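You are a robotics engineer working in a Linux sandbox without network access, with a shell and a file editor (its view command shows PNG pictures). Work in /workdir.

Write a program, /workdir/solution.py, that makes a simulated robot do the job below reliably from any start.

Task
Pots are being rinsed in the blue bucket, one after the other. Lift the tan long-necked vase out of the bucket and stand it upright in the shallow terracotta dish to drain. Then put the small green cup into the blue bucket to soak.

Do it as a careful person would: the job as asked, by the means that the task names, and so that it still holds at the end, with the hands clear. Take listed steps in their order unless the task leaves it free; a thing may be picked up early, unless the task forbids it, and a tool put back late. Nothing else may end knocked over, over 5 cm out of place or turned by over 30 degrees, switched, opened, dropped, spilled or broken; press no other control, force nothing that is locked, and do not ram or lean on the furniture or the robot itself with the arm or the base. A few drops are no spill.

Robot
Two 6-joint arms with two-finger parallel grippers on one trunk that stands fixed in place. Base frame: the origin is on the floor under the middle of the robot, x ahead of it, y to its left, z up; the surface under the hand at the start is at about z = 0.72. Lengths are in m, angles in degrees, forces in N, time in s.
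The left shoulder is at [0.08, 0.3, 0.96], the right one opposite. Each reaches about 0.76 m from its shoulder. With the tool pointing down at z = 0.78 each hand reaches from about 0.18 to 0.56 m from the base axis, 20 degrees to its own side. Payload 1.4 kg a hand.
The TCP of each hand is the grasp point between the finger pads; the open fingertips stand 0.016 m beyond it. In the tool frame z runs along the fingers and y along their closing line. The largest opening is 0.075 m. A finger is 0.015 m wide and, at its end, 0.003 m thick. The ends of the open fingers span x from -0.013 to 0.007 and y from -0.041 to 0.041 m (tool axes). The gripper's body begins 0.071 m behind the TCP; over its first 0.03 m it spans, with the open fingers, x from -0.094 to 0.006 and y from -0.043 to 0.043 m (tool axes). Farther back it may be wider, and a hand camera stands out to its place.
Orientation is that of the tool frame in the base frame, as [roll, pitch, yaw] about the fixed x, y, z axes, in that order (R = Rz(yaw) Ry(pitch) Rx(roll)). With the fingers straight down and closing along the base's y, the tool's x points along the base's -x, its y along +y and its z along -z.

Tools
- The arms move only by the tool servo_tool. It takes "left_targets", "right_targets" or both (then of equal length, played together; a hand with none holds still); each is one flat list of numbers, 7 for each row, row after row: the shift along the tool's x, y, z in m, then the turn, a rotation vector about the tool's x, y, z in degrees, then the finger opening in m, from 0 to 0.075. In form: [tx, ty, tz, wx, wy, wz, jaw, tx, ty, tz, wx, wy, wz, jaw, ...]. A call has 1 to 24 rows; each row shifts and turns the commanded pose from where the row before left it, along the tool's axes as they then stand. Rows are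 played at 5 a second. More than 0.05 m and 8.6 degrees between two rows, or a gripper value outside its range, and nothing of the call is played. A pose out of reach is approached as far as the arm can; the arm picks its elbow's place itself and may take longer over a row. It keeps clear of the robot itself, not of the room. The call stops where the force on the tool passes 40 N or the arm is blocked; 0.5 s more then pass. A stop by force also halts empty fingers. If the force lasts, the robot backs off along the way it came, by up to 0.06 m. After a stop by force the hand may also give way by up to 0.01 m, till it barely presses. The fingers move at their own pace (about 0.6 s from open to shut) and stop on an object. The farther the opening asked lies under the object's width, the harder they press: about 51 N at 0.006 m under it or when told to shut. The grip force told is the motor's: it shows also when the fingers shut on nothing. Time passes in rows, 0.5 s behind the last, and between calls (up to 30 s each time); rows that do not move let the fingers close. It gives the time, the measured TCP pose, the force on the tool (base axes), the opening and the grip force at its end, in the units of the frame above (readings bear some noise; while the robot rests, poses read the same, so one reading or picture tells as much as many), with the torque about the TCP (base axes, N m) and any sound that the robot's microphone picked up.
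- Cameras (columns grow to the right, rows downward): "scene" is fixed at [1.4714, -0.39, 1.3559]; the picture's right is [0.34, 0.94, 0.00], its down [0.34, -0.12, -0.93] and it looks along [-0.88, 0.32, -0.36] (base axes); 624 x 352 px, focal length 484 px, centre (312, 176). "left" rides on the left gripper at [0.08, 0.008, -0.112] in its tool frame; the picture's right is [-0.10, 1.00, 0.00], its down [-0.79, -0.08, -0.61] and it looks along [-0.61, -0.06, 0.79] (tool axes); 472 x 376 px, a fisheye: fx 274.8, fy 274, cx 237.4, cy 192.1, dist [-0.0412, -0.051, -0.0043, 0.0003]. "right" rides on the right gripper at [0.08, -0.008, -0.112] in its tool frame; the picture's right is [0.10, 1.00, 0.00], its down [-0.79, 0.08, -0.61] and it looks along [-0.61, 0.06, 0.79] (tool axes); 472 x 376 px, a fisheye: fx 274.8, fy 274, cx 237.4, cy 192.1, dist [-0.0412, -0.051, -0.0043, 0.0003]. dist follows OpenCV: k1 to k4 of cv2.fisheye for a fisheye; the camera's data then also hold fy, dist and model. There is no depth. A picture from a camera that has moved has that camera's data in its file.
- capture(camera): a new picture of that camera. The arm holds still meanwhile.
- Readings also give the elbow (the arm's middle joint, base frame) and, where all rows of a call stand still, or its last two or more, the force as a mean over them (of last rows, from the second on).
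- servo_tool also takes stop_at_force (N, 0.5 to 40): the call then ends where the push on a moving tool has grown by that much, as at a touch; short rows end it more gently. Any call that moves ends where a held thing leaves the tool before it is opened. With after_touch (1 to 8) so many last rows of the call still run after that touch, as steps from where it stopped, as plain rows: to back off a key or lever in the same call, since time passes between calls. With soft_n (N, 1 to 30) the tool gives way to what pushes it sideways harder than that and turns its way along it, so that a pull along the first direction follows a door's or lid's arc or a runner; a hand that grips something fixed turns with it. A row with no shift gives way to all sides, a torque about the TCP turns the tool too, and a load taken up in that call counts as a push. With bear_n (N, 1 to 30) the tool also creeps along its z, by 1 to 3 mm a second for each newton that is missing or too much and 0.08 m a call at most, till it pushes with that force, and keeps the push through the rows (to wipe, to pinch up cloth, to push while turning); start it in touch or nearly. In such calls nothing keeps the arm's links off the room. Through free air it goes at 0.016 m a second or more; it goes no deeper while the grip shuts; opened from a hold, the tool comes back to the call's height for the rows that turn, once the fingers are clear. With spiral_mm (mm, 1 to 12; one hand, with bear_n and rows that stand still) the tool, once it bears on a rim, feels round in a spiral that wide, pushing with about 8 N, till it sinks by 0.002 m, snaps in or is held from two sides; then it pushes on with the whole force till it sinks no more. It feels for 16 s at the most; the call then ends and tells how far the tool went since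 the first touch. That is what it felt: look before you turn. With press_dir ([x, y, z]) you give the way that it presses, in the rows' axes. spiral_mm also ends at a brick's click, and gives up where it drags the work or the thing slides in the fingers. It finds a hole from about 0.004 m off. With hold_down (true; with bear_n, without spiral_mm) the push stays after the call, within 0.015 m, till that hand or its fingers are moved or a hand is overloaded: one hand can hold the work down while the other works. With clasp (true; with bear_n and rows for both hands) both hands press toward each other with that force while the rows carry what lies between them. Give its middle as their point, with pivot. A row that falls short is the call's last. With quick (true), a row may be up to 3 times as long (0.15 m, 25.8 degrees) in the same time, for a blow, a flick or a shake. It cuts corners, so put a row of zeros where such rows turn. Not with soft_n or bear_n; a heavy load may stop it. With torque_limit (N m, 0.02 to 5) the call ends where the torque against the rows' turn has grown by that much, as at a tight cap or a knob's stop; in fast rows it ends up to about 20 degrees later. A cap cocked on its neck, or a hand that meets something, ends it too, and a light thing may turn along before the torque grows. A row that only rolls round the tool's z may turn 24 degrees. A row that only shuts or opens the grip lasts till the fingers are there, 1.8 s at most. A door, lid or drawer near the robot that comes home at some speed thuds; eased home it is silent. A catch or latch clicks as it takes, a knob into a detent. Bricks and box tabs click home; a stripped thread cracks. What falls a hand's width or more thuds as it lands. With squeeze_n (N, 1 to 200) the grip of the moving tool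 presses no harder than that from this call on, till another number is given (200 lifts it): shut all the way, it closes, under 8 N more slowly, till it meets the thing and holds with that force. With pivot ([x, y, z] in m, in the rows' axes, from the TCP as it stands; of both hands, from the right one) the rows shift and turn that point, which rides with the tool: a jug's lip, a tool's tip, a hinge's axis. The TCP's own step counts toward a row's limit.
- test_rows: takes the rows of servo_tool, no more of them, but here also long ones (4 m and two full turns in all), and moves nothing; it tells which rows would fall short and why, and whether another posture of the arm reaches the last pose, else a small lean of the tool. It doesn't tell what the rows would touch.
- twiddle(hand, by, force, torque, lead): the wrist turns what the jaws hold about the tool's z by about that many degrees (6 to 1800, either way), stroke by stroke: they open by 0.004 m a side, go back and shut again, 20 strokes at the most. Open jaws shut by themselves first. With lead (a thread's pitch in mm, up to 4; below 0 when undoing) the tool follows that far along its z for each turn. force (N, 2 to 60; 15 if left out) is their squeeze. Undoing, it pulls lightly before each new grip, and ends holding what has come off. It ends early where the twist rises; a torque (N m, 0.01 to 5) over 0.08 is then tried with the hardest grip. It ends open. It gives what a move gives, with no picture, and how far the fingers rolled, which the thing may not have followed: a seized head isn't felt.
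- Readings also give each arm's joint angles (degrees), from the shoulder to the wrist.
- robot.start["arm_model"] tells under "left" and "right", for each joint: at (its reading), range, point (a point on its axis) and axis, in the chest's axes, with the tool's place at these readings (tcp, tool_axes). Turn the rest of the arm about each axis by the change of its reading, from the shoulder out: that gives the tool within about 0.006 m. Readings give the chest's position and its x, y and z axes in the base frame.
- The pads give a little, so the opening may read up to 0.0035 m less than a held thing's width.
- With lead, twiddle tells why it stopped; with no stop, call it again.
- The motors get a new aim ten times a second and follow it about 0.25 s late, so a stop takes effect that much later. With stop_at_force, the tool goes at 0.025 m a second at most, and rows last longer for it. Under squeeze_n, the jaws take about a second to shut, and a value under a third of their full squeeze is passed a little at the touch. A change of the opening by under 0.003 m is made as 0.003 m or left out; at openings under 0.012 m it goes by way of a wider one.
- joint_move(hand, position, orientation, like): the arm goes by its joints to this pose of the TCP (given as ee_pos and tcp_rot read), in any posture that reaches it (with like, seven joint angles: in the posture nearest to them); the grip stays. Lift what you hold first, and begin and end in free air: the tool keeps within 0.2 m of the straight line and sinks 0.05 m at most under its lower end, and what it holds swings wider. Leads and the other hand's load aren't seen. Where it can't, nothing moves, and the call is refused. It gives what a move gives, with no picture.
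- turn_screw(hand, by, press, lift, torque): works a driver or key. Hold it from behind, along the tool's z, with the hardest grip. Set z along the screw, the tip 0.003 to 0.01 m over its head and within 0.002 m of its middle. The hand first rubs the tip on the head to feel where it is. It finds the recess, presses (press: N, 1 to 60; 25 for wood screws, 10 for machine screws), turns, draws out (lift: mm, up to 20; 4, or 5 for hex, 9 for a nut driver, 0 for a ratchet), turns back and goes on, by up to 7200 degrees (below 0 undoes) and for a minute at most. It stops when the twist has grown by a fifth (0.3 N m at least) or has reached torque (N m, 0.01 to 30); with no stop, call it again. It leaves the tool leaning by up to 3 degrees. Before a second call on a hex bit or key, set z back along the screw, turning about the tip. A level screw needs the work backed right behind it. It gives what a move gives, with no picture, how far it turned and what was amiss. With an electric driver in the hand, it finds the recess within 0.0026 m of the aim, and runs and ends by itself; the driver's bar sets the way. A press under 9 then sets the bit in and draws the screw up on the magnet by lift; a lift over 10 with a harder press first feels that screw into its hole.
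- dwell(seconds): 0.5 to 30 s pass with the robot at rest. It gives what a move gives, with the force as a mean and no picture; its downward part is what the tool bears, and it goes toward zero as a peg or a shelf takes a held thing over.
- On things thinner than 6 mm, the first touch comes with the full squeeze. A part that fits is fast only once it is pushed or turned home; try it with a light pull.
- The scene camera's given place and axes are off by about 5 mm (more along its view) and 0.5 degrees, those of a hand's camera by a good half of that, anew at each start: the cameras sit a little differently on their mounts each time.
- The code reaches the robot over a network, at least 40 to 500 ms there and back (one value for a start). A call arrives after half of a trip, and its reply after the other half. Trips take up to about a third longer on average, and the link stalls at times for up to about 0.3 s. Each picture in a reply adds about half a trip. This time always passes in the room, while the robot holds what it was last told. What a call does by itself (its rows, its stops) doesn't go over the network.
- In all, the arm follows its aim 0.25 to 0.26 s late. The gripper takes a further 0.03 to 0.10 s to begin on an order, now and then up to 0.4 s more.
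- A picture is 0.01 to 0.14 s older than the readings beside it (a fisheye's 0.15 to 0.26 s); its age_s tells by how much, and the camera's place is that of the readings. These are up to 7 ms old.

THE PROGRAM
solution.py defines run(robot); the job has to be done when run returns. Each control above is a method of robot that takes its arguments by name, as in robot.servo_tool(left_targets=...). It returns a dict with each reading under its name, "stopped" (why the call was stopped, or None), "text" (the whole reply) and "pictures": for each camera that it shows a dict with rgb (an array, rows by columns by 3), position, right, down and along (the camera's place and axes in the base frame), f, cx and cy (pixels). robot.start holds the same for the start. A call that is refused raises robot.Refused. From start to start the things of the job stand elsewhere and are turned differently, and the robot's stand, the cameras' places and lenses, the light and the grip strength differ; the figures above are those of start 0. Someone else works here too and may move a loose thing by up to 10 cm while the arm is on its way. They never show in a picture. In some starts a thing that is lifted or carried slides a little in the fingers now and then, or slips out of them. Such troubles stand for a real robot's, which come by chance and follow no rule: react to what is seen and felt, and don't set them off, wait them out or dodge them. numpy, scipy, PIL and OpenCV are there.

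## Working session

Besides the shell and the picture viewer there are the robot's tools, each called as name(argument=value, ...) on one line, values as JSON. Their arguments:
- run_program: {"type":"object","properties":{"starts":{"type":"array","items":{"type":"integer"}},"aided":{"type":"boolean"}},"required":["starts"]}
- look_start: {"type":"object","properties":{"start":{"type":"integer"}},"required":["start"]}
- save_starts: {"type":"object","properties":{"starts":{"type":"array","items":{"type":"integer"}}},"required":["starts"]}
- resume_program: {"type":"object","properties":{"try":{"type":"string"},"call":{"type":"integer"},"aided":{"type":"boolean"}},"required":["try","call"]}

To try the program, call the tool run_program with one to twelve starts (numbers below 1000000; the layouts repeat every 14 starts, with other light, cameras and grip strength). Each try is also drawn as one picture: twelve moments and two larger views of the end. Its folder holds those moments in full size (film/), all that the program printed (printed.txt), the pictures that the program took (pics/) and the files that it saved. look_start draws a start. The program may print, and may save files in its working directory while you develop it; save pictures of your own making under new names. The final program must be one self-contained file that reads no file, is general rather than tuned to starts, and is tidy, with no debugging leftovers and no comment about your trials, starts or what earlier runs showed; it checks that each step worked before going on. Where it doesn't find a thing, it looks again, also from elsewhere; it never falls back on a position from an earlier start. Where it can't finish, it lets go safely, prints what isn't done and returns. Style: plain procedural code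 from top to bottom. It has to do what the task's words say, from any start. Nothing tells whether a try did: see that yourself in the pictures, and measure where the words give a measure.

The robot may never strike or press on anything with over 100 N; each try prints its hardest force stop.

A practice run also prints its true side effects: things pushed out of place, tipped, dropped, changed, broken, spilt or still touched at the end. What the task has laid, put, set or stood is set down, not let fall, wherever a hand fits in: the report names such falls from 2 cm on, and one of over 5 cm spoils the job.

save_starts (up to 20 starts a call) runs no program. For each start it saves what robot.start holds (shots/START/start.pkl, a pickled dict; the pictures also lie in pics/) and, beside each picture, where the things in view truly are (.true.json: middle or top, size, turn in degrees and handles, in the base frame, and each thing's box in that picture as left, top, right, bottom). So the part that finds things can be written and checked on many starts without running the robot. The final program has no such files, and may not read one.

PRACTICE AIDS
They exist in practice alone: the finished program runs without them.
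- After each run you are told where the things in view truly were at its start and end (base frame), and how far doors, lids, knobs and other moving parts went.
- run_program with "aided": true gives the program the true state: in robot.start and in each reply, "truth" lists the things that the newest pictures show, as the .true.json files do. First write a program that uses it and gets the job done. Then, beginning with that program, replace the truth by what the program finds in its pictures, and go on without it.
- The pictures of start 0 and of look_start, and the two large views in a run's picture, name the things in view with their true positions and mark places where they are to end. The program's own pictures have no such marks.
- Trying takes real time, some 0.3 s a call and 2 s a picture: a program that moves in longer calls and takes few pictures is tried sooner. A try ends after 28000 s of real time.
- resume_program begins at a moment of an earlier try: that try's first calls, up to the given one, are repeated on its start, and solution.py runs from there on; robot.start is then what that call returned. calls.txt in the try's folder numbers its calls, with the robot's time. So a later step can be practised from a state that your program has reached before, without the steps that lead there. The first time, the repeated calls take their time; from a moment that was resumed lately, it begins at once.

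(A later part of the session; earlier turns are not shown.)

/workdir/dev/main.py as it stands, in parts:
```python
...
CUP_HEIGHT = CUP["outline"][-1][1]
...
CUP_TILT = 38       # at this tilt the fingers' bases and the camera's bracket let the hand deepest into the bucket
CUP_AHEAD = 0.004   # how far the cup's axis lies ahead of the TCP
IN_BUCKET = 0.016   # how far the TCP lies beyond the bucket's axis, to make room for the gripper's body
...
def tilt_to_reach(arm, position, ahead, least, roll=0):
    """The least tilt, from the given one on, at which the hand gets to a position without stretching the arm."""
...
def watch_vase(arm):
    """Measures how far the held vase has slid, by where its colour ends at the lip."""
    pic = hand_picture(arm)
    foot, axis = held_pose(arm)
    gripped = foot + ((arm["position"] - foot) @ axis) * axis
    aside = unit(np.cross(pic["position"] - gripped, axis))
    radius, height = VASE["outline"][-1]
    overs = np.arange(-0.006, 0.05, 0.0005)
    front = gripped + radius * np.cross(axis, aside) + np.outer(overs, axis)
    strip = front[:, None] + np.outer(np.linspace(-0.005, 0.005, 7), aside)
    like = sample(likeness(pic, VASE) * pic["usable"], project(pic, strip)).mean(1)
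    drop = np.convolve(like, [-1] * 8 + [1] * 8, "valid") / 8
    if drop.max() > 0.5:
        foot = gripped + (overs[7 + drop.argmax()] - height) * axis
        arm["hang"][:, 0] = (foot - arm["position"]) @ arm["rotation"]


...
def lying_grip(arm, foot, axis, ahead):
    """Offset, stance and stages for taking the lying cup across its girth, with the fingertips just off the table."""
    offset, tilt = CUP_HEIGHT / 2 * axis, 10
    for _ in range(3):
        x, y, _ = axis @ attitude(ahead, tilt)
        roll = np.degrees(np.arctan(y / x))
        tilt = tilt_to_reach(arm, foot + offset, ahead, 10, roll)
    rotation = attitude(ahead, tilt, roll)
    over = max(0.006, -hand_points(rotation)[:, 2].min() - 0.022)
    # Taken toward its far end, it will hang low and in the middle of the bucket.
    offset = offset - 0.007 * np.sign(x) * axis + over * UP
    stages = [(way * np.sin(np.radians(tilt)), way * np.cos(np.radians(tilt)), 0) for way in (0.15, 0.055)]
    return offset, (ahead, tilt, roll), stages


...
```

```bash
cd /workdir && sed -i 's/overs = np.arange(-0.006, 0.05, 0.0005)/overs = np.arange(-0.006, 0.045, 0.0005)/' dev/main.py && grep -h "=> lower" runs/011*/trace.txt | awk '{printf "%s ", $3}'; echo; dev/tr 011_start23 150 | sed -n '/grasp_cup/,$p' | grep -v "capture right$" | head -230
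```

```text
-0.002 0.015 -0.001 0.005 None None None None None None -0.008 0.002 -0.005 0.002 None None -0.003 0.005 0.001 0.005 None None -0.002 -0.003 None None -0.002 -0.003 -0.002 0.005 
 65 72.9 grasp_cup/view/travel r 0.395 -0.300 0.996 lag 1 0 4 o0.0749 Fz-2
 66 74.9 grasp_cup/view/travel/settle r 0.484 -0.207 1.002 lag 1 1 2 o0.0749 Fz1
 find_cup CUP: [ 0.582 -0.195 0.719] err [-29. -13. -1.] ax [0.4 0.5] e1.00 f1.00 d6.2
 => level_by [ 0.584 -0.192 0.719]
 68 77.0 grasp_cup/grasp/travel/settle r 0.513 -0.205 0.917 lag -1 -2 -6 o0.0749 Fz2
 69 78.0 grasp_cup/grasp/travel/settle r 0.511 -0.207 0.910 lag -0 -2 -6 o0.0749 Fz2
 find CUP: [ 0.594 -0.194 0.713] err [-18. -12. -7.] ax [0.8 0.8] e0.96 f1.00 d3.8
 => level_by [ 0.596 -0.192 0.715]
 71 80.8 grasp_cup/grasp/settle r 0.576 -0.197 0.811 lag 3 -1 -2 o0.0749 Fz2
 find CUP: [ 0.608 -0.192 0.709] err [ -3. -10. -11.] ax [1. 0.7] e0.99 f1.00 d1.4
 => level_by [ 0.61 -0.191 0.709]
 73 82.8 grasp_cup/grasp/settle r 0.605 -0.191 0.764 lag 3 -2 -3 o0.0749 Fz1
 find CUP: [ 0.612 -0.191 0.71 ] err [ 1. -9. -10.] ax [1.6 0.1] e0.89 f0.98 d0.9
 => level_by [ 0.614 -0.191 0.71 ]
 75 84.5 grasp_cup/grasp/set_jaw r 0.606 -0.191 0.765 lag 3 -2 -3 o0.0485 Fz2
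 => grasp True
 76 85.5 lift/climb r 0.603 -0.192 0.767 lag 6 -0 3 o0.0485 Fz-1 cup(0.609 -0.184 z0.720 t2)
 77 86.5 lift/climb r 0.605 -0.191 0.770 lag 7 0 8 o0.0485 Fz-1 cup(0.611 -0.184 z0.723 t2)
 78 87.4 lift/climb r 0.604 -0.192 0.770 lag 9 1 16 o0.0485 Fz-4 cup(0.610 -0.184 z0.722 t2)
 79 88.4 lift/climb r 0.606 -0.191 0.777 lag 8 1 17 o0.0485 Fz-3 cup(0.612 -0.184 z0.730 t2)
 80 90.3 lift/climb r 0.606 -0.190 0.806 lag 8 1 13 o0.0000 Fz1 cup(0.612 -0.181 z0.720 t0) STOP stopped in row 4 (right hand): the held thing left th
 => lift False
 81 92.7 park/travel r 0.605 -0.192 0.989 lag 2 2 11 o0.0000 Fz3
 82 96.3 park/travel/settle r 0.300 -0.372 1.019 lag 2 1 13 o0.0000 Fz-5
 find BUCKET: [ 0.434 -0.025 0.721] err [3. 1. 1.] ax [ 0. -0.] e0.91 f0.98 d4.0
 => locate [ 0.434 -0.025 0.721]
 find_cup CUP: [ 0.612 -0.178 0.719] err [-0. 3. -1.] ax [ 0. -0.] e0.89 f1.00 d3.2
 => locate [ 0.612 -0.178 0.719]
 85 100.2 grasp_cup/view/travel/settle r 0.488 -0.208 1.011 lag 1 4 1 o0.0000 Fz-2
 86 101.2 grasp_cup/view/travel/settle r 0.487 -0.205 1.003 lag -2 2 -2 o0.0000 Fz0
 87 102.9 grasp_cup/view/set_jaw r 0.486 -0.204 1.002 lag -1 2 -1 o0.0749 Fz1
 find_cup CUP: [ 0.603 -0.183 0.723] err [-9. -2. 3.] ax [ 0.1 -0.7] e1.00 f1.00 d6.2
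 => level_by [ 0.603 -0.186 0.723]
 89 104.5 grasp_cup/grasp/travel r 0.527 -0.200 1.001 lag 3 0 -2 o0.0749 Fz-1
 90 106.1 grasp_cup/grasp/travel/settle r 0.535 -0.201 0.918 lag -2 -0 -6 o0.0749 Fz3
 find CUP: [ 0.607 -0.19 0.719] err [-5. -8. -1.] ax [0.1 0.3] e1.00 f1.00 d3.8
 => level_by [ 0.608 -0.189 0.719]
 92 108.9 grasp_cup/grasp/settle r 0.589 -0.192 0.819 lag -2 -1 -6 o0.0749 Fz1
 find CUP: [ 0.612 -0.191 0.712] err [ 0. -9. -8.] ax [0.1 0.7] e1.00 f1.00 d1.4
 => level_by [ 0.612 -0.189 0.712]
 94 110.8 grasp_cup/grasp/settle r 0.604 -0.190 0.762 lag 3 -1 -1 o0.0749 Fz2
 95 111.8 grasp_cup/grasp/settle r 0.612 -0.190 0.768 lag -0 -1 -2 o0.0749 Fz1
 96 112.8 grasp_cup/grasp/settle r 0.611 -0.190 0.768 lag -3 -1 -3 o0.0749 Fz2
 97 113.7 grasp_cup/grasp/settle r 0.608 -0.191 0.764 lag -2 0 0 o0.0749 Fz0
 98 114.7 grasp_cup/grasp/settle r 0.606 -0.191 0.763 lag 0 1 4 o0.0749 Fz0
 find CUP: [ 0.613 -0.188 0.712] err [ 1. -7. -8.] ax [ 0.2 -0.4] e0.90 f0.98 d0.9
 => level_by [ 0.614 -0.189 0.712]
100 116.5 grasp_cup/grasp/set_jaw r 0.606 -0.190 0.764 lag 0 1 4 o0.0482 Fz-1 cup(0.613 -0.182 z0.720 t1)
 => grasp True
101 117.5 lift/climb r 0.606 -0.191 0.764 lag 0 1 12 o0.0482 Fz-1
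102 118.4 lift/climb r 0.598 -0.191 0.766 lag 8 2 18 o0.0482 Fz-2 cup(0.604 -0.183 z0.721 t2)
103 119.6 lift/climb r 0.600 -0.191 0.769 lag 13 3 23 o0.0482 Fz-3 cup(0.606 -0.182 z0.724 t2)
104 120.5 lift/climb r 0.608 -0.190 0.779 lag 10 2 21 o0.0482 Fz-4 cup(0.614 -0.181 z0.735 t2)
105 121.9 lift/climb r 0.607 -0.190 0.803 lag 9 2 22 o0.0478 Fz-4 cup(0.614 -0.181 z0.759 t2)
 grip CUP len 0.0515 ax [-0.5 -2.1] e0.94 f0.98 d1.1
107 123.7 lift/climb r 0.607 -0.190 0.828 lag 9 2 22 o0.0478 Fz-3 cup(0.614 -0.181 z0.783 t2)
 grip CUP len 0.0524 ax [ 0.4 -2. ] e1.00 f0.98 d1.1
109 125.5 lift/climb r 0.607 -0.190 0.852 lag 7 1 23 o0.0478 Fz-4 cup(0.614 -0.181 z0.808 t2)
 grip CUP len 0.0522 ax [ 0.6 -1.9] e1.00 f0.98 d1.1
111 127.6 lift/climb r 0.612 -0.189 0.890 lag 1 0 10 o0.0000 Fz0 cup(0.551 -0.151 z0.717 t88) STOP stopped in row 4 (right hand): the held thing left 
 => lift False
112 129.4 park/travel r 0.609 -0.190 0.995 lag 3 1 5 o0.0000 Fz-1
113 133.0 park/travel/settle r 0.301 -0.372 1.016 lag 1 -0 9 o0.0000 Fz-4
 find BUCKET: [ 0.434 -0.025 0.721] err [3. 1. 1.] ax [0. 0.] e0.90 f0.98 d4.0
 => locate [ 0.434 -0.025 0.721]
 find_cup CUP: [ 0.522 -0.131 0.745] err [-3. 4. 1.] ax LYING[ 0.86 -0.51 -0. ] e0.94 f0.88 d3.5
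 => locate [ 0.522 -0.131 0.745]
116 140.3 grasp_cup/view/travel/settle r 0.403 -0.177 1.008 lag -0 2 1 o0.0000 Fz-5
117 141.3 grasp_cup/view/travel/settle r 0.401 -0.176 1.004 lag -1 2 -3 o0.0000 Fz-2
118 143.2 grasp_cup/view/set_jaw r 0.400 -0.175 1.002 lag -1 1 -2 o0.0749 Fz1
 find_cup CUP: [ 0.519 -0.141 0.74 ] err [-4. -3. -4.] ax LYING[ 0.91 -0.42 -0.01] e0.92 f0.99 d5.5
120 150.4 grasp_cup/grasp/travel r 0.532 -0.174 0.983 lag 4 0 16 o0.0749 Fz2
121 152.5 grasp_cup/grasp/travel/settle r 0.547 -0.174 0.926 lag -5 1 -17 o0.0749 Fz1 STOP stopped in row 5 (right hand): the arm was blocked; the com
 find CUP: NONE
123 154.1 grasp_cup/grasp r 0.545 -0.173 0.892 lag 3 -1 2 o0.0749 Fz-1 TEXT ['stops so far: 1']
 => grasp False
124 155.8 park/travel r 0.546 -0.173 0.987 lag 1 -2 15 o0.0749 Fz-2 TEXT ['stops so far: 1']
125 159.5 park/travel/settle r 0.296 -0.364 1.022 lag 1 -1 11 o0.0749 Fz-6 STOP stopped in row 13 (right hand): the arm was blocked; the commanded pos
 find BUCKET: [ 0.434 -0.025 0.721] err [3. 1. 1.] ax [ 0. -0.] e0.89 f0.98 d4.0
 => locate [ 0.434 -0.025 0.721]
 find_cup CUP: [ 0.577 -0.163 0.745] err [-1. 3. 1.] ax LYING[-0.87 0.49 0. ] e0.92 f0.88 d3.5
 => locate [ 0.577 -0.163 0.745]
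128 166.8 grasp_cup/view/travel/settle r 0.453 -0.199 1.010 lag -1 3 -10 o0.0749 Fz-3 TEXT ['stops so far: 2']
129 167.8 grasp_cup/view/travel/settle r 0.452 -0.196 1.004 lag -2 3 -14 o0.0749 Fz2 TEXT ['stops so far: 2']
 find_cup CUP: [ 0.518 -0.14 0.741] err [-5. -3. -3.] ax LYING[ 0.89 -0.46 -0.01] e0.94 f0.99 d5.2
131 174.8 grasp_cup/grasp/travel r 0.535 -0.168 0.987 lag 2 -0 5 o0.0749 Fz1 TEXT ['stops so far: 2']
132 176.4 grasp_cup/grasp/travel/settle r 0.548 -0.179 0.920 lag -7 1 -20 o0.0749 Fz1 TEXT ['stops so far: 2']
133 177.5 grasp_cup/grasp/travel/settle r 0.532 -0.181 0.884 lag -3 2 -9 o0.0749 Fz2 TEXT ['stops so far: 2']
134 178.5 grasp_cup/grasp/travel/settle r 0.536 -0.180 0.891 lag 0 2 -6 o0.0749 Fz-2 TEXT ['stops so far: 2']
 find CUP: [ 0.541 -0.141 0.754] err [17. -4. 9.] ax LYING[ 0.9 -0.44 -0. ] e0.88 f0.97 d2.5
136 181.0 grasp_cup/grasp/settle r 0.575 -0.167 0.823 lag -5 3 -16 o0.0749 Fz-1 TEXT ['stops so far: 2']
137 181.9 grasp_cup/grasp/settle r 0.567 -0.166 0.807 lag -2 2 -8 o0.0749 Fz0 TEXT ['stops so far: 2']
138 182.9 grasp_cup/grasp/settle r 0.576 -0.166 0.821 lag -8 1 -16 o0.0749 Fz1 TEXT ['stops so far: 2']
139 183.9 grasp_cup/grasp/settle r 0.561 -0.168 0.800 lag 1 2 -2 o0.0749 Fz-2 TEXT ['stops so far: 2']
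140 185.0 grasp_cup/grasp/settle r 0.570 -0.167 0.811 lag 0 2 0 o0.0749 Fz-3 TEXT ['stops so far: 2']
 find CUP: [ 0.534 -0.141 0.736] err [10. -5. -8.] ax LYING[ 0.88 -0.48 -0. ] e0.82 f0.99 d1.6
142 187.2 grasp_cup/grasp/settle r 0.570 -0.159 0.750 lag -2 2 -7 o0.0749 Fz-1 cup(0.547 -0.159 z0.718 t88) TEXT ['stops so far: 2']
143 188.2 grasp_cup/grasp/settle r 0.570 -0.160 0.747 lag -5 3 -12 o0.0749 Fz1 TEXT ['stops so far: 2']
144 189.2 grasp_cup/grasp/settle r 0.566 -0.161 0.744 lag -4 4 -15 o0.0749 Fz3 TEXT ['stops so far: 2']
145 190.1 grasp_cup/grasp/settle r 0.557 -0.162 0.730 lag 5 6 -3 o0.0749 Fz-1 TEXT ['stops so far: 2']
146 191.3 grasp_cup/grasp/settle r 0.577 -0.157 0.750 lag -5 4 -10 o0.0749 Fz1 TEXT ['stops so far: 2']
 find CUP: [ 0.543 -0.145 0.742] err [24. 1. -1.] ax LYING[ 0.89 -0.45 0.01] e0.73 f0.99 d1.1
148 192.7 grasp_cup/grasp/settle r 0.574 -0.158 0.744 lag -1 1 -5 o0.0749 Fz-4 TEXT ['stops so far: 2']
149 193.7 grasp_cup/grasp/settle r 0.575 -0.162 0.749 lag 1 1 -5 o0.0749 Fz-0 TEXT ['stops so far: 2']
 find CUP: [ 0.538 -0.148 0.737] err [19. -3. -7.] ax LYING[ 0.9 -0.43 0.01] e0.72 f0.99 d1.0
151 194.9 grasp_cup/grasp/settle r 0.588 -0.162 0.764 lag -14 -2 -25 o0.0749 Fz4 TEXT ['stops so far: 2']
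152 196.0 grasp_cup/grasp/settle r 0.566 -0.164 0.749 lag -10 -3 -30 o0.0749 Fz5 TEXT ['stops so far: 2']
153 197.1 grasp_cup/grasp/settle r 0.545 -0.167 0.729 lag 18 -1 -15 o0.0749 Fz4 TEXT ['stops so far: 2']
 find CUP: [ 0.519 -0.153 0.726] err [ 1. -5. -18.] ax LYING[ 0.94 -0.35 -0. ] e0.71 f1.00 d1.0
155 200.8 grasp_cup/grasp r 0.567 -0.170 0.874 lag -2 1 -7 o0.0749 Fz-1 cup(0.544 -0.165 z0.713 t88) TEXT ['stops so far: 2']
 => grasp False
156 202.8 park/travel r 0.567 -0.166 1.003 lag -1 -0 -9 o0.0749 Fz-2 TEXT ['stops so far: 2']
157 206.2 park/travel/settle r 0.301 -0.377 1.014 lag -1 -2 0 o0.0749 Fz-5 TEXT ['stops so far: 2']
 find BUCKET: [ 0.434 -0.025 0.721] err [3. 1. 1.] ax [ 0. -0.] e0.90 f0.98 d4.0
 => locate [ 0.434 -0.025 0.721]
 find_cup CUP: [ 0.572 -0.174 0.745] err [-1. 3. 1.] ax LYING[-0.93 0.37 0. ] e0.95 f0.93 d3.5
 => locate [ 0.572 -0.174 0.745]
160 213.6 grasp_cup/view/travel/settle r 0.446 -0.210 1.010 lag -0 3 -9 o0.0749 Fz-2 TEXT ['stops so far: 2']
161 214.5 grasp_cup/view/travel/settle r 0.447 -0.204 1.006 lag -2 2 -15 o0.0749 Fz2 TEXT ['stops so far: 2']
 find_cup CUP: [ 0.566 -0.179 0.744] err [-7. -4. -0.] ax LYING[-0.95 0.32 0. ] e1.00 f0.99 d4.6
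163 220.8 grasp_cup/grasp/travel r 0.514 -0.171 0.986 lag 2 0 -0 o0.0749 Fz3 TEXT ['stops so far: 2']
164 222.4 grasp_cup/grasp/travel/settle r 0.518 -0.176 0.909 lag 2 -1 -12 o0.0749 Fz-2 TEXT ['stops so far: 2']
165 223.3 grasp_cup/grasp/travel/settle r 0.520 -0.177 0.900 lag -1 -2 -15 o0.0749 Fz0 TEXT ['stops so far: 2']
 find CUP: [ 0.572 -0.186 0.748] err [ -1. -11. 4.] ax LYING[-0.95 0.32 -0.01] e1.00 f0.96 d2.3
167 225.9 grasp_cup/grasp/settle r 0.542 -0.180 0.806 lag -3 -2 -13 o0.0749 Fz1 TEXT ['stops so far: 2']
 find CUP: [ 0.574 -0.183 0.746] err [ 1. -8. 2.] ax LYING[-0.95 0.32 -0. ] e1.00 f0.99 d1.2
169 228.1 grasp_cup/grasp/settle r 0.554 -0.178 0.756 lag -5 -0 -17 o0.0749 Fz1 TEXT ['stops so far: 2']
170 229.0 grasp_cup/grasp/settle r 0.552 -0.176 0.751 lag -6 1 -15 o0.0749 Fz1 TEXT ['stops so far: 2']
 find CUP: [ 0.574 -0.18 0.745] err [ 0. -5. 2.] ax LYING[-0.95 0.31 0.02] e0.89 f0.99 d0.9
172 230.8 grasp_cup/grasp/set_jaw r 0.552 -0.176 0.751 lag -7 0 -15 o0.0458 Fz1 cup(0.542 -0.170 z0.711 t88) TEXT ['stops so far: 2']
 => grasp True
173 231.9 lift/climb r 0.551 -0.177 0.751 lag -5 2 -8 o0.0458 Fz-2 cup(0.540 -0.170 z0.711 t88) TEXT ['stops so far: 2']
174 232.8 lift/climb r 0.548 -0.177 0.754 lag -1 3 -2 o0.0458 Fz-1 cup(0.536 -0.171 z0.713 t87) TEXT ['stops so far: 2']
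175 233.8 lift/climb r 0.549 -0.176 0.757 lag 3 3 2 o0.0458 Fz-4 cup(0.538 -0.171 z0.716 t88) TEXT ['stops so far: 2']
176 234.9 lift/climb r 0.553 -0.175 0.766 lag 2 2 2 o0.0458 Fz-2 cup(0.542 -0.170 z0.725 t88) TEXT ['stops so far: 2']
177 236.3 lift/climb r 0.552 -0.176 0.786 lag 1 2 6 o0.0458 Fz-4 cup(0.539 -0.170 z0.745 t88) TEXT ['stops so far: 2']
178 lift/climb/watch_grip/watch_grip capture right cup(0.539 -0.170 z0.746 t88)
 grip CUP len 0.0296 ax [-54. 19.2] e0.91 f0.99 d1.0
179 238.1 lift/climb r 0.554 -0.175 0.821 lag -1 1 -4 o0.0458 Fz0 cup(0.539 -0.170 z0.779 t89) TEXT ['stops so far: 2']
180 lift/climb/watch_grip/watch_grip capture right cup(0.538 -0.170 z0.778 t89)
 grip CUP len 0.0316 ax [-53.8 19.6] e0.93 f0.99 d0.9
181 239.9 lift/climb r 0.552 -0.177 0.843 lag -0 2 -0 o0.0458 Fz-1 cup(0.543 -0.169 z0.810 t91) TEXT ['stops so far: 2']
182 lift/climb/watch_grip/watch_grip capture right cup(0.541 -0.170 z0.809 t90)
 grip CUP len 0.0319 ax [-53.9 19.4] e0.93 f0.99 d0.9
183 241.6 lift/climb r 0.551 -0.176 0.866 lag 1 2 2 o0.0458 Fz-1 cup(0.532 -0.171 z0.827 t91) TEXT ['stops so far: 2']
184 lift/climb/watch_grip/watch_grip capture right cup(0.532 -0.172 z0.826 t91)
 grip CUP len 0.0308 ax [-53.9 19.4] e0.92 f0.99 d1.0
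185 243.4 lift/climb r 0.554 -0.175 0.894 lag -0 1 -1 o0.0458 Fz-1 cup(0.527 -0.172 z0.846 t92) TEXT ['stops so far: 2']
 grip CUP len 0.0313 ax [-54.1 18.9] e0.93 f0.99 d0.9
187 245.2 lift/climb r 0.555 -0.175 0.933 lag -3 0 -15 o0.0458 Fz-4 cup(0.514 -0.174 z0.859 t91) TEXT ['stops so far: 2']
 grip CUP len 0.0358 ax [-53.6 19.3] e0.96 f1.00 d0.9
 => lift True
189 246.5 sink_cup/enter_bucket/climb r 0.552 -0.176 0.927 lag 1 1 -2 o0.0458 Fz-0 cup(0.532 -0.171 z0.880 t94) TEXT ['stops so far: 2']
190 247.5 sink_cup/enter_bucket/climb r 0.555 -0.175 0.937 lag 0 1 -3 o0.0458 Fz1 cup(0.536 -0.169 z0.889 t96) TEXT ['stops so far: 2']
191 248.5 sink_cup/enter_bucket/climb r 0.555 -0.175 0.937 lag 1 1 5 o0.0458 Fz-1 cup(0.533 -0.170 z0.888 t95) TEXT ['stops so far: 2']
192 249.4 sink_cup/enter_bucket/climb r 0.556 -0.175 0.952 lag -0 1 -2 o0.0458 Fz0 cup(0.532 -0.171 z0.898 t96) TEXT ['stops so far: 2']
193 250.6 sink_cup/enter_bucket/climb r 0.557 -0.174 0.976 lag -2 -0 -12 o0.0458 Fz-7 cup(0.526 -0.172 z0.908 t97) TEXT ['stops so far: 2']
194 254.3 sink_cup/enter_bucket/settle r 0.395 -0.060 0.943 lag 7 8 11 o0.0456 Fz-5 cup(0.360 -0.072 z0.868 t108) TEXT ['stops so far: 2']
195 255.5 sink_cup/enter_bucket/settle r 0.399 -0.051 0.966 lag 6 7 11 o0.0456 Fz-5 cup(0.390 -0.042 z0.925 t119) TEXT ['stops so far: 2']
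196 sink_cup/enter_bucket/watch_grip/watch_grip capture right cup(0.391 -0.041 z0.927 t119)
 grip CUP len 0.0407 ax [-40.3 -29.8] e0.85 f0.93 d1.1
 find BUCKET: [ 0.443 -0.032 0.724] err [13. -5. 4.] ax [0.8 0.1] e0.82 f0.87 d2.7
 => level_by [ 0.447 -0.031 0.724]
197 257.7 sink_cup/enter_bucket/settle r 0.462 -0.016 0.969 lag 4 2 -3 o0.0456 Fz-2 cup(0.451 -0.005 z0.928 t120) TEXT ['stops so far: 2']
198 258.7 sink_cup/enter_bucket/settle r 0.463 -0.018 0.961 lag 0 -0 -10 o0.0456 Fz0 cup(0.452 -0.007 z0.919 t119) TEXT ['stops so far: 2']
 grip CUP len 0.0439 ax [-41.1 -27.7] e0.80 f0.93 d1.2
 find BUCKET: [ 0.444 -0.041 0.71 ] err [ 13. -15. -10.] ax [-0.2 0. ] e0.86 f0.80 d2.4
 => level_by [ 0.443 -0.041 0.71 ]
200 261.0 sink_cup/enter_bucket/settle r 0.455 -0.033 0.879 lag 1 3 -9 o0.0454 Fz2 cup(0.444 -0.023 z0.837 t116) TEXT ['stops so far: 2']
 grip CUP len 0.0430 ax [-41.7 -28.8] e0.79 f0.92 d1.2
 find BUCKET: [ 0.44 -0.04 0.71] err [ 8. -14. -10.] ax [-0.5 0. ] e0.91 f0.89 d1.3
 => level_by [ 0.438 -0.04 0.71 ]
 => enter_bucket [ 0.437 -0.039 0.71 ]
202 263.1 sink_cup/lower r 0.451 -0.030 0.854 lag 0 3 -9 o0.0454 Fz0 cup(0.443 -0.022 z0.812 t116) TEXT ['stops so far: 2']
203 264.4 sink_cup/lower r 0.452 -0.029 0.829 lag -1 2 -9 o0.0454 Fz2 cup(0.443 -0.021 z0.788 t116) TEXT ['stops so far: 2']
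204 265.8 sink_cup/lower r 0.451 -0.030 0.804 lag -1 2 -9 o0.0454 Fz1 cup(0.442 -0.021 z0.763 t117) TEXT ['stops so far: 2']
205 266.9 sink_cup/lower r 0.451 -0.030 0.789 lag -2 2 -9 o0.0454 Fz1 cup(0.442 -0.021 z0.748 t117) TEXT ['stops so far: 2']
206 267.9 sink_cup/lower r 0.449 -0.031 0.782 lag -0 3 -8 o0.0454 Fz2 cup(0.440 -0.022 z0.741 t116) TEXT ['stops so far: 2']
207 268.9 sink_cup/lower r 0.451 -0.029 0.778 lag -1 2 -9 o0.0454 Fz0 cup(0.443 -0.021 z0.737 t117) TEXT ['stops so far: 2']
208 269.8 sink_cup/lower r 0.451 -0.030 0.772 lag -1 3 -8 o0.0454 Fz1 cup(0.442 -0.021 z0.731 t117) TEXT ['stops so far: 2']
209 270.8 sink_cup/lower r 0.452 -0.029 0.771 lag -3 1 -12 o0.0454 Fz2 cup(0.444 -0.020 z0.731 t117) tub(0.432 -0.026 z0.720 t0) TEXT ['stops so far: 
 => lower 0.002
210 272.3 sink_cup/set_jaw r 0.453 -0.028 0.772 lag -4 1 -13 o0.0514 Fz2 cup(0.447 -0.018 z0.717 t88) tub(0.436 -0.026 z0.720 t0) TEXT ['stops so far:
211 273.3 sink_cup/climb r 0.451 -0.030 0.772 lag -2 3 -5 o0.0514 Fz-2 TEXT ['stops so far: 2']
212 274.2 sink_cup/climb r 0.451 -0.028 0.775 lag -1 3 1 o0.0514 Fz-4 TEXT ['stops so far: 2']
213 275.2 sink_cup/climb r 0.454 -0.028 0.784 lag -2 2 -1 o0.0514 Fz-3 TEXT ['stops so far: 2']
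214 276.6 sink_cup/climb r 0.452 -0.029 0.808 lag -2 3 0 o0.0514 Fz-3 TEXT ['stops so far: 2']
215 277.9 sink_cup/climb r 0.453 -0.028 0.833 lag -2 3 0 o0.0514 Fz-2 TEXT ['stops so far: 2']
216 279.3 sink_cup/climb r 0.453 -0.028 0.858 lag -1 2 1 o0.0514 Fz-3 TEXT ['stops so far: 2']
217 280.6 sink_cup/climb r 0.453 -0.027 0.884 lag -2 1 -1 o0.0514 Fz-2 TEXT ['stops so far: 2']
218 281.9 sink_cup/climb r 0.453 -0.029 0.900 lag -1 1 -1 o0.0514 Fz-2 TEXT ['stops so far: 2']
219 283.4 cup_in_bucket/view/travel r 0.453 -0.028 0.999 lag -1 1 -0 o0.0514 Fz-3 TEXT ['stops so far: 2']
220 284.8 cup_in_bucket/view/travel/settle r 0.387 -0.062 1.005 lag -6 -1 -6 o0.0514 Fz2 TEXT ['stops so far: 2']
221 286.3 cup_in_bucket/view/set_jaw r 0.386 -0.062 1.005 lag -5 -1 -5 o0.0749 Fz1 TEXT ['stops so far: 2']
 find BUCKET: [ 0.434 -0.041 0.718] err [ 1. -13. -2.] ax [2.4 1.5] e0.91 f0.69 d1.9
 => cup_in_bucket True
 => soak_cup True
223 289.8 park/travel/settle r 0.300 -0.368 1.023 lag -4 -0 -9 o0.0749 Fz0 TEXT ['stops so far: 2']
```

```bash
cd /workdir && python3 - <<'E'
s=open('dev/main.py').read()
s=s.replace("offset, tilt = CUP_HEIGHT / 2 * axis, 10","offset, tilt = CUP_HEIGHT / 2 * axis, LYING_TILT").replace("tilt = tilt_to_reach(arm, foot + offset, ahead, 10, roll)","tilt = tilt_to_reach(arm, foot + offset, ahead, LYING_TILT, roll)")
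s=s.replace("CUP_AHEAD = 0.004 ","LYING_TILT = 32     # nearer to straight down the wrist carries no load and wobbles in its play\nCUP_AHEAD = 0.004 ")
open('dev/main.py','w').write(s)
E
cat dev/main.py dev/wrap.py > solution.py && python3 -c "import solution"
```

```text
(no output)
```

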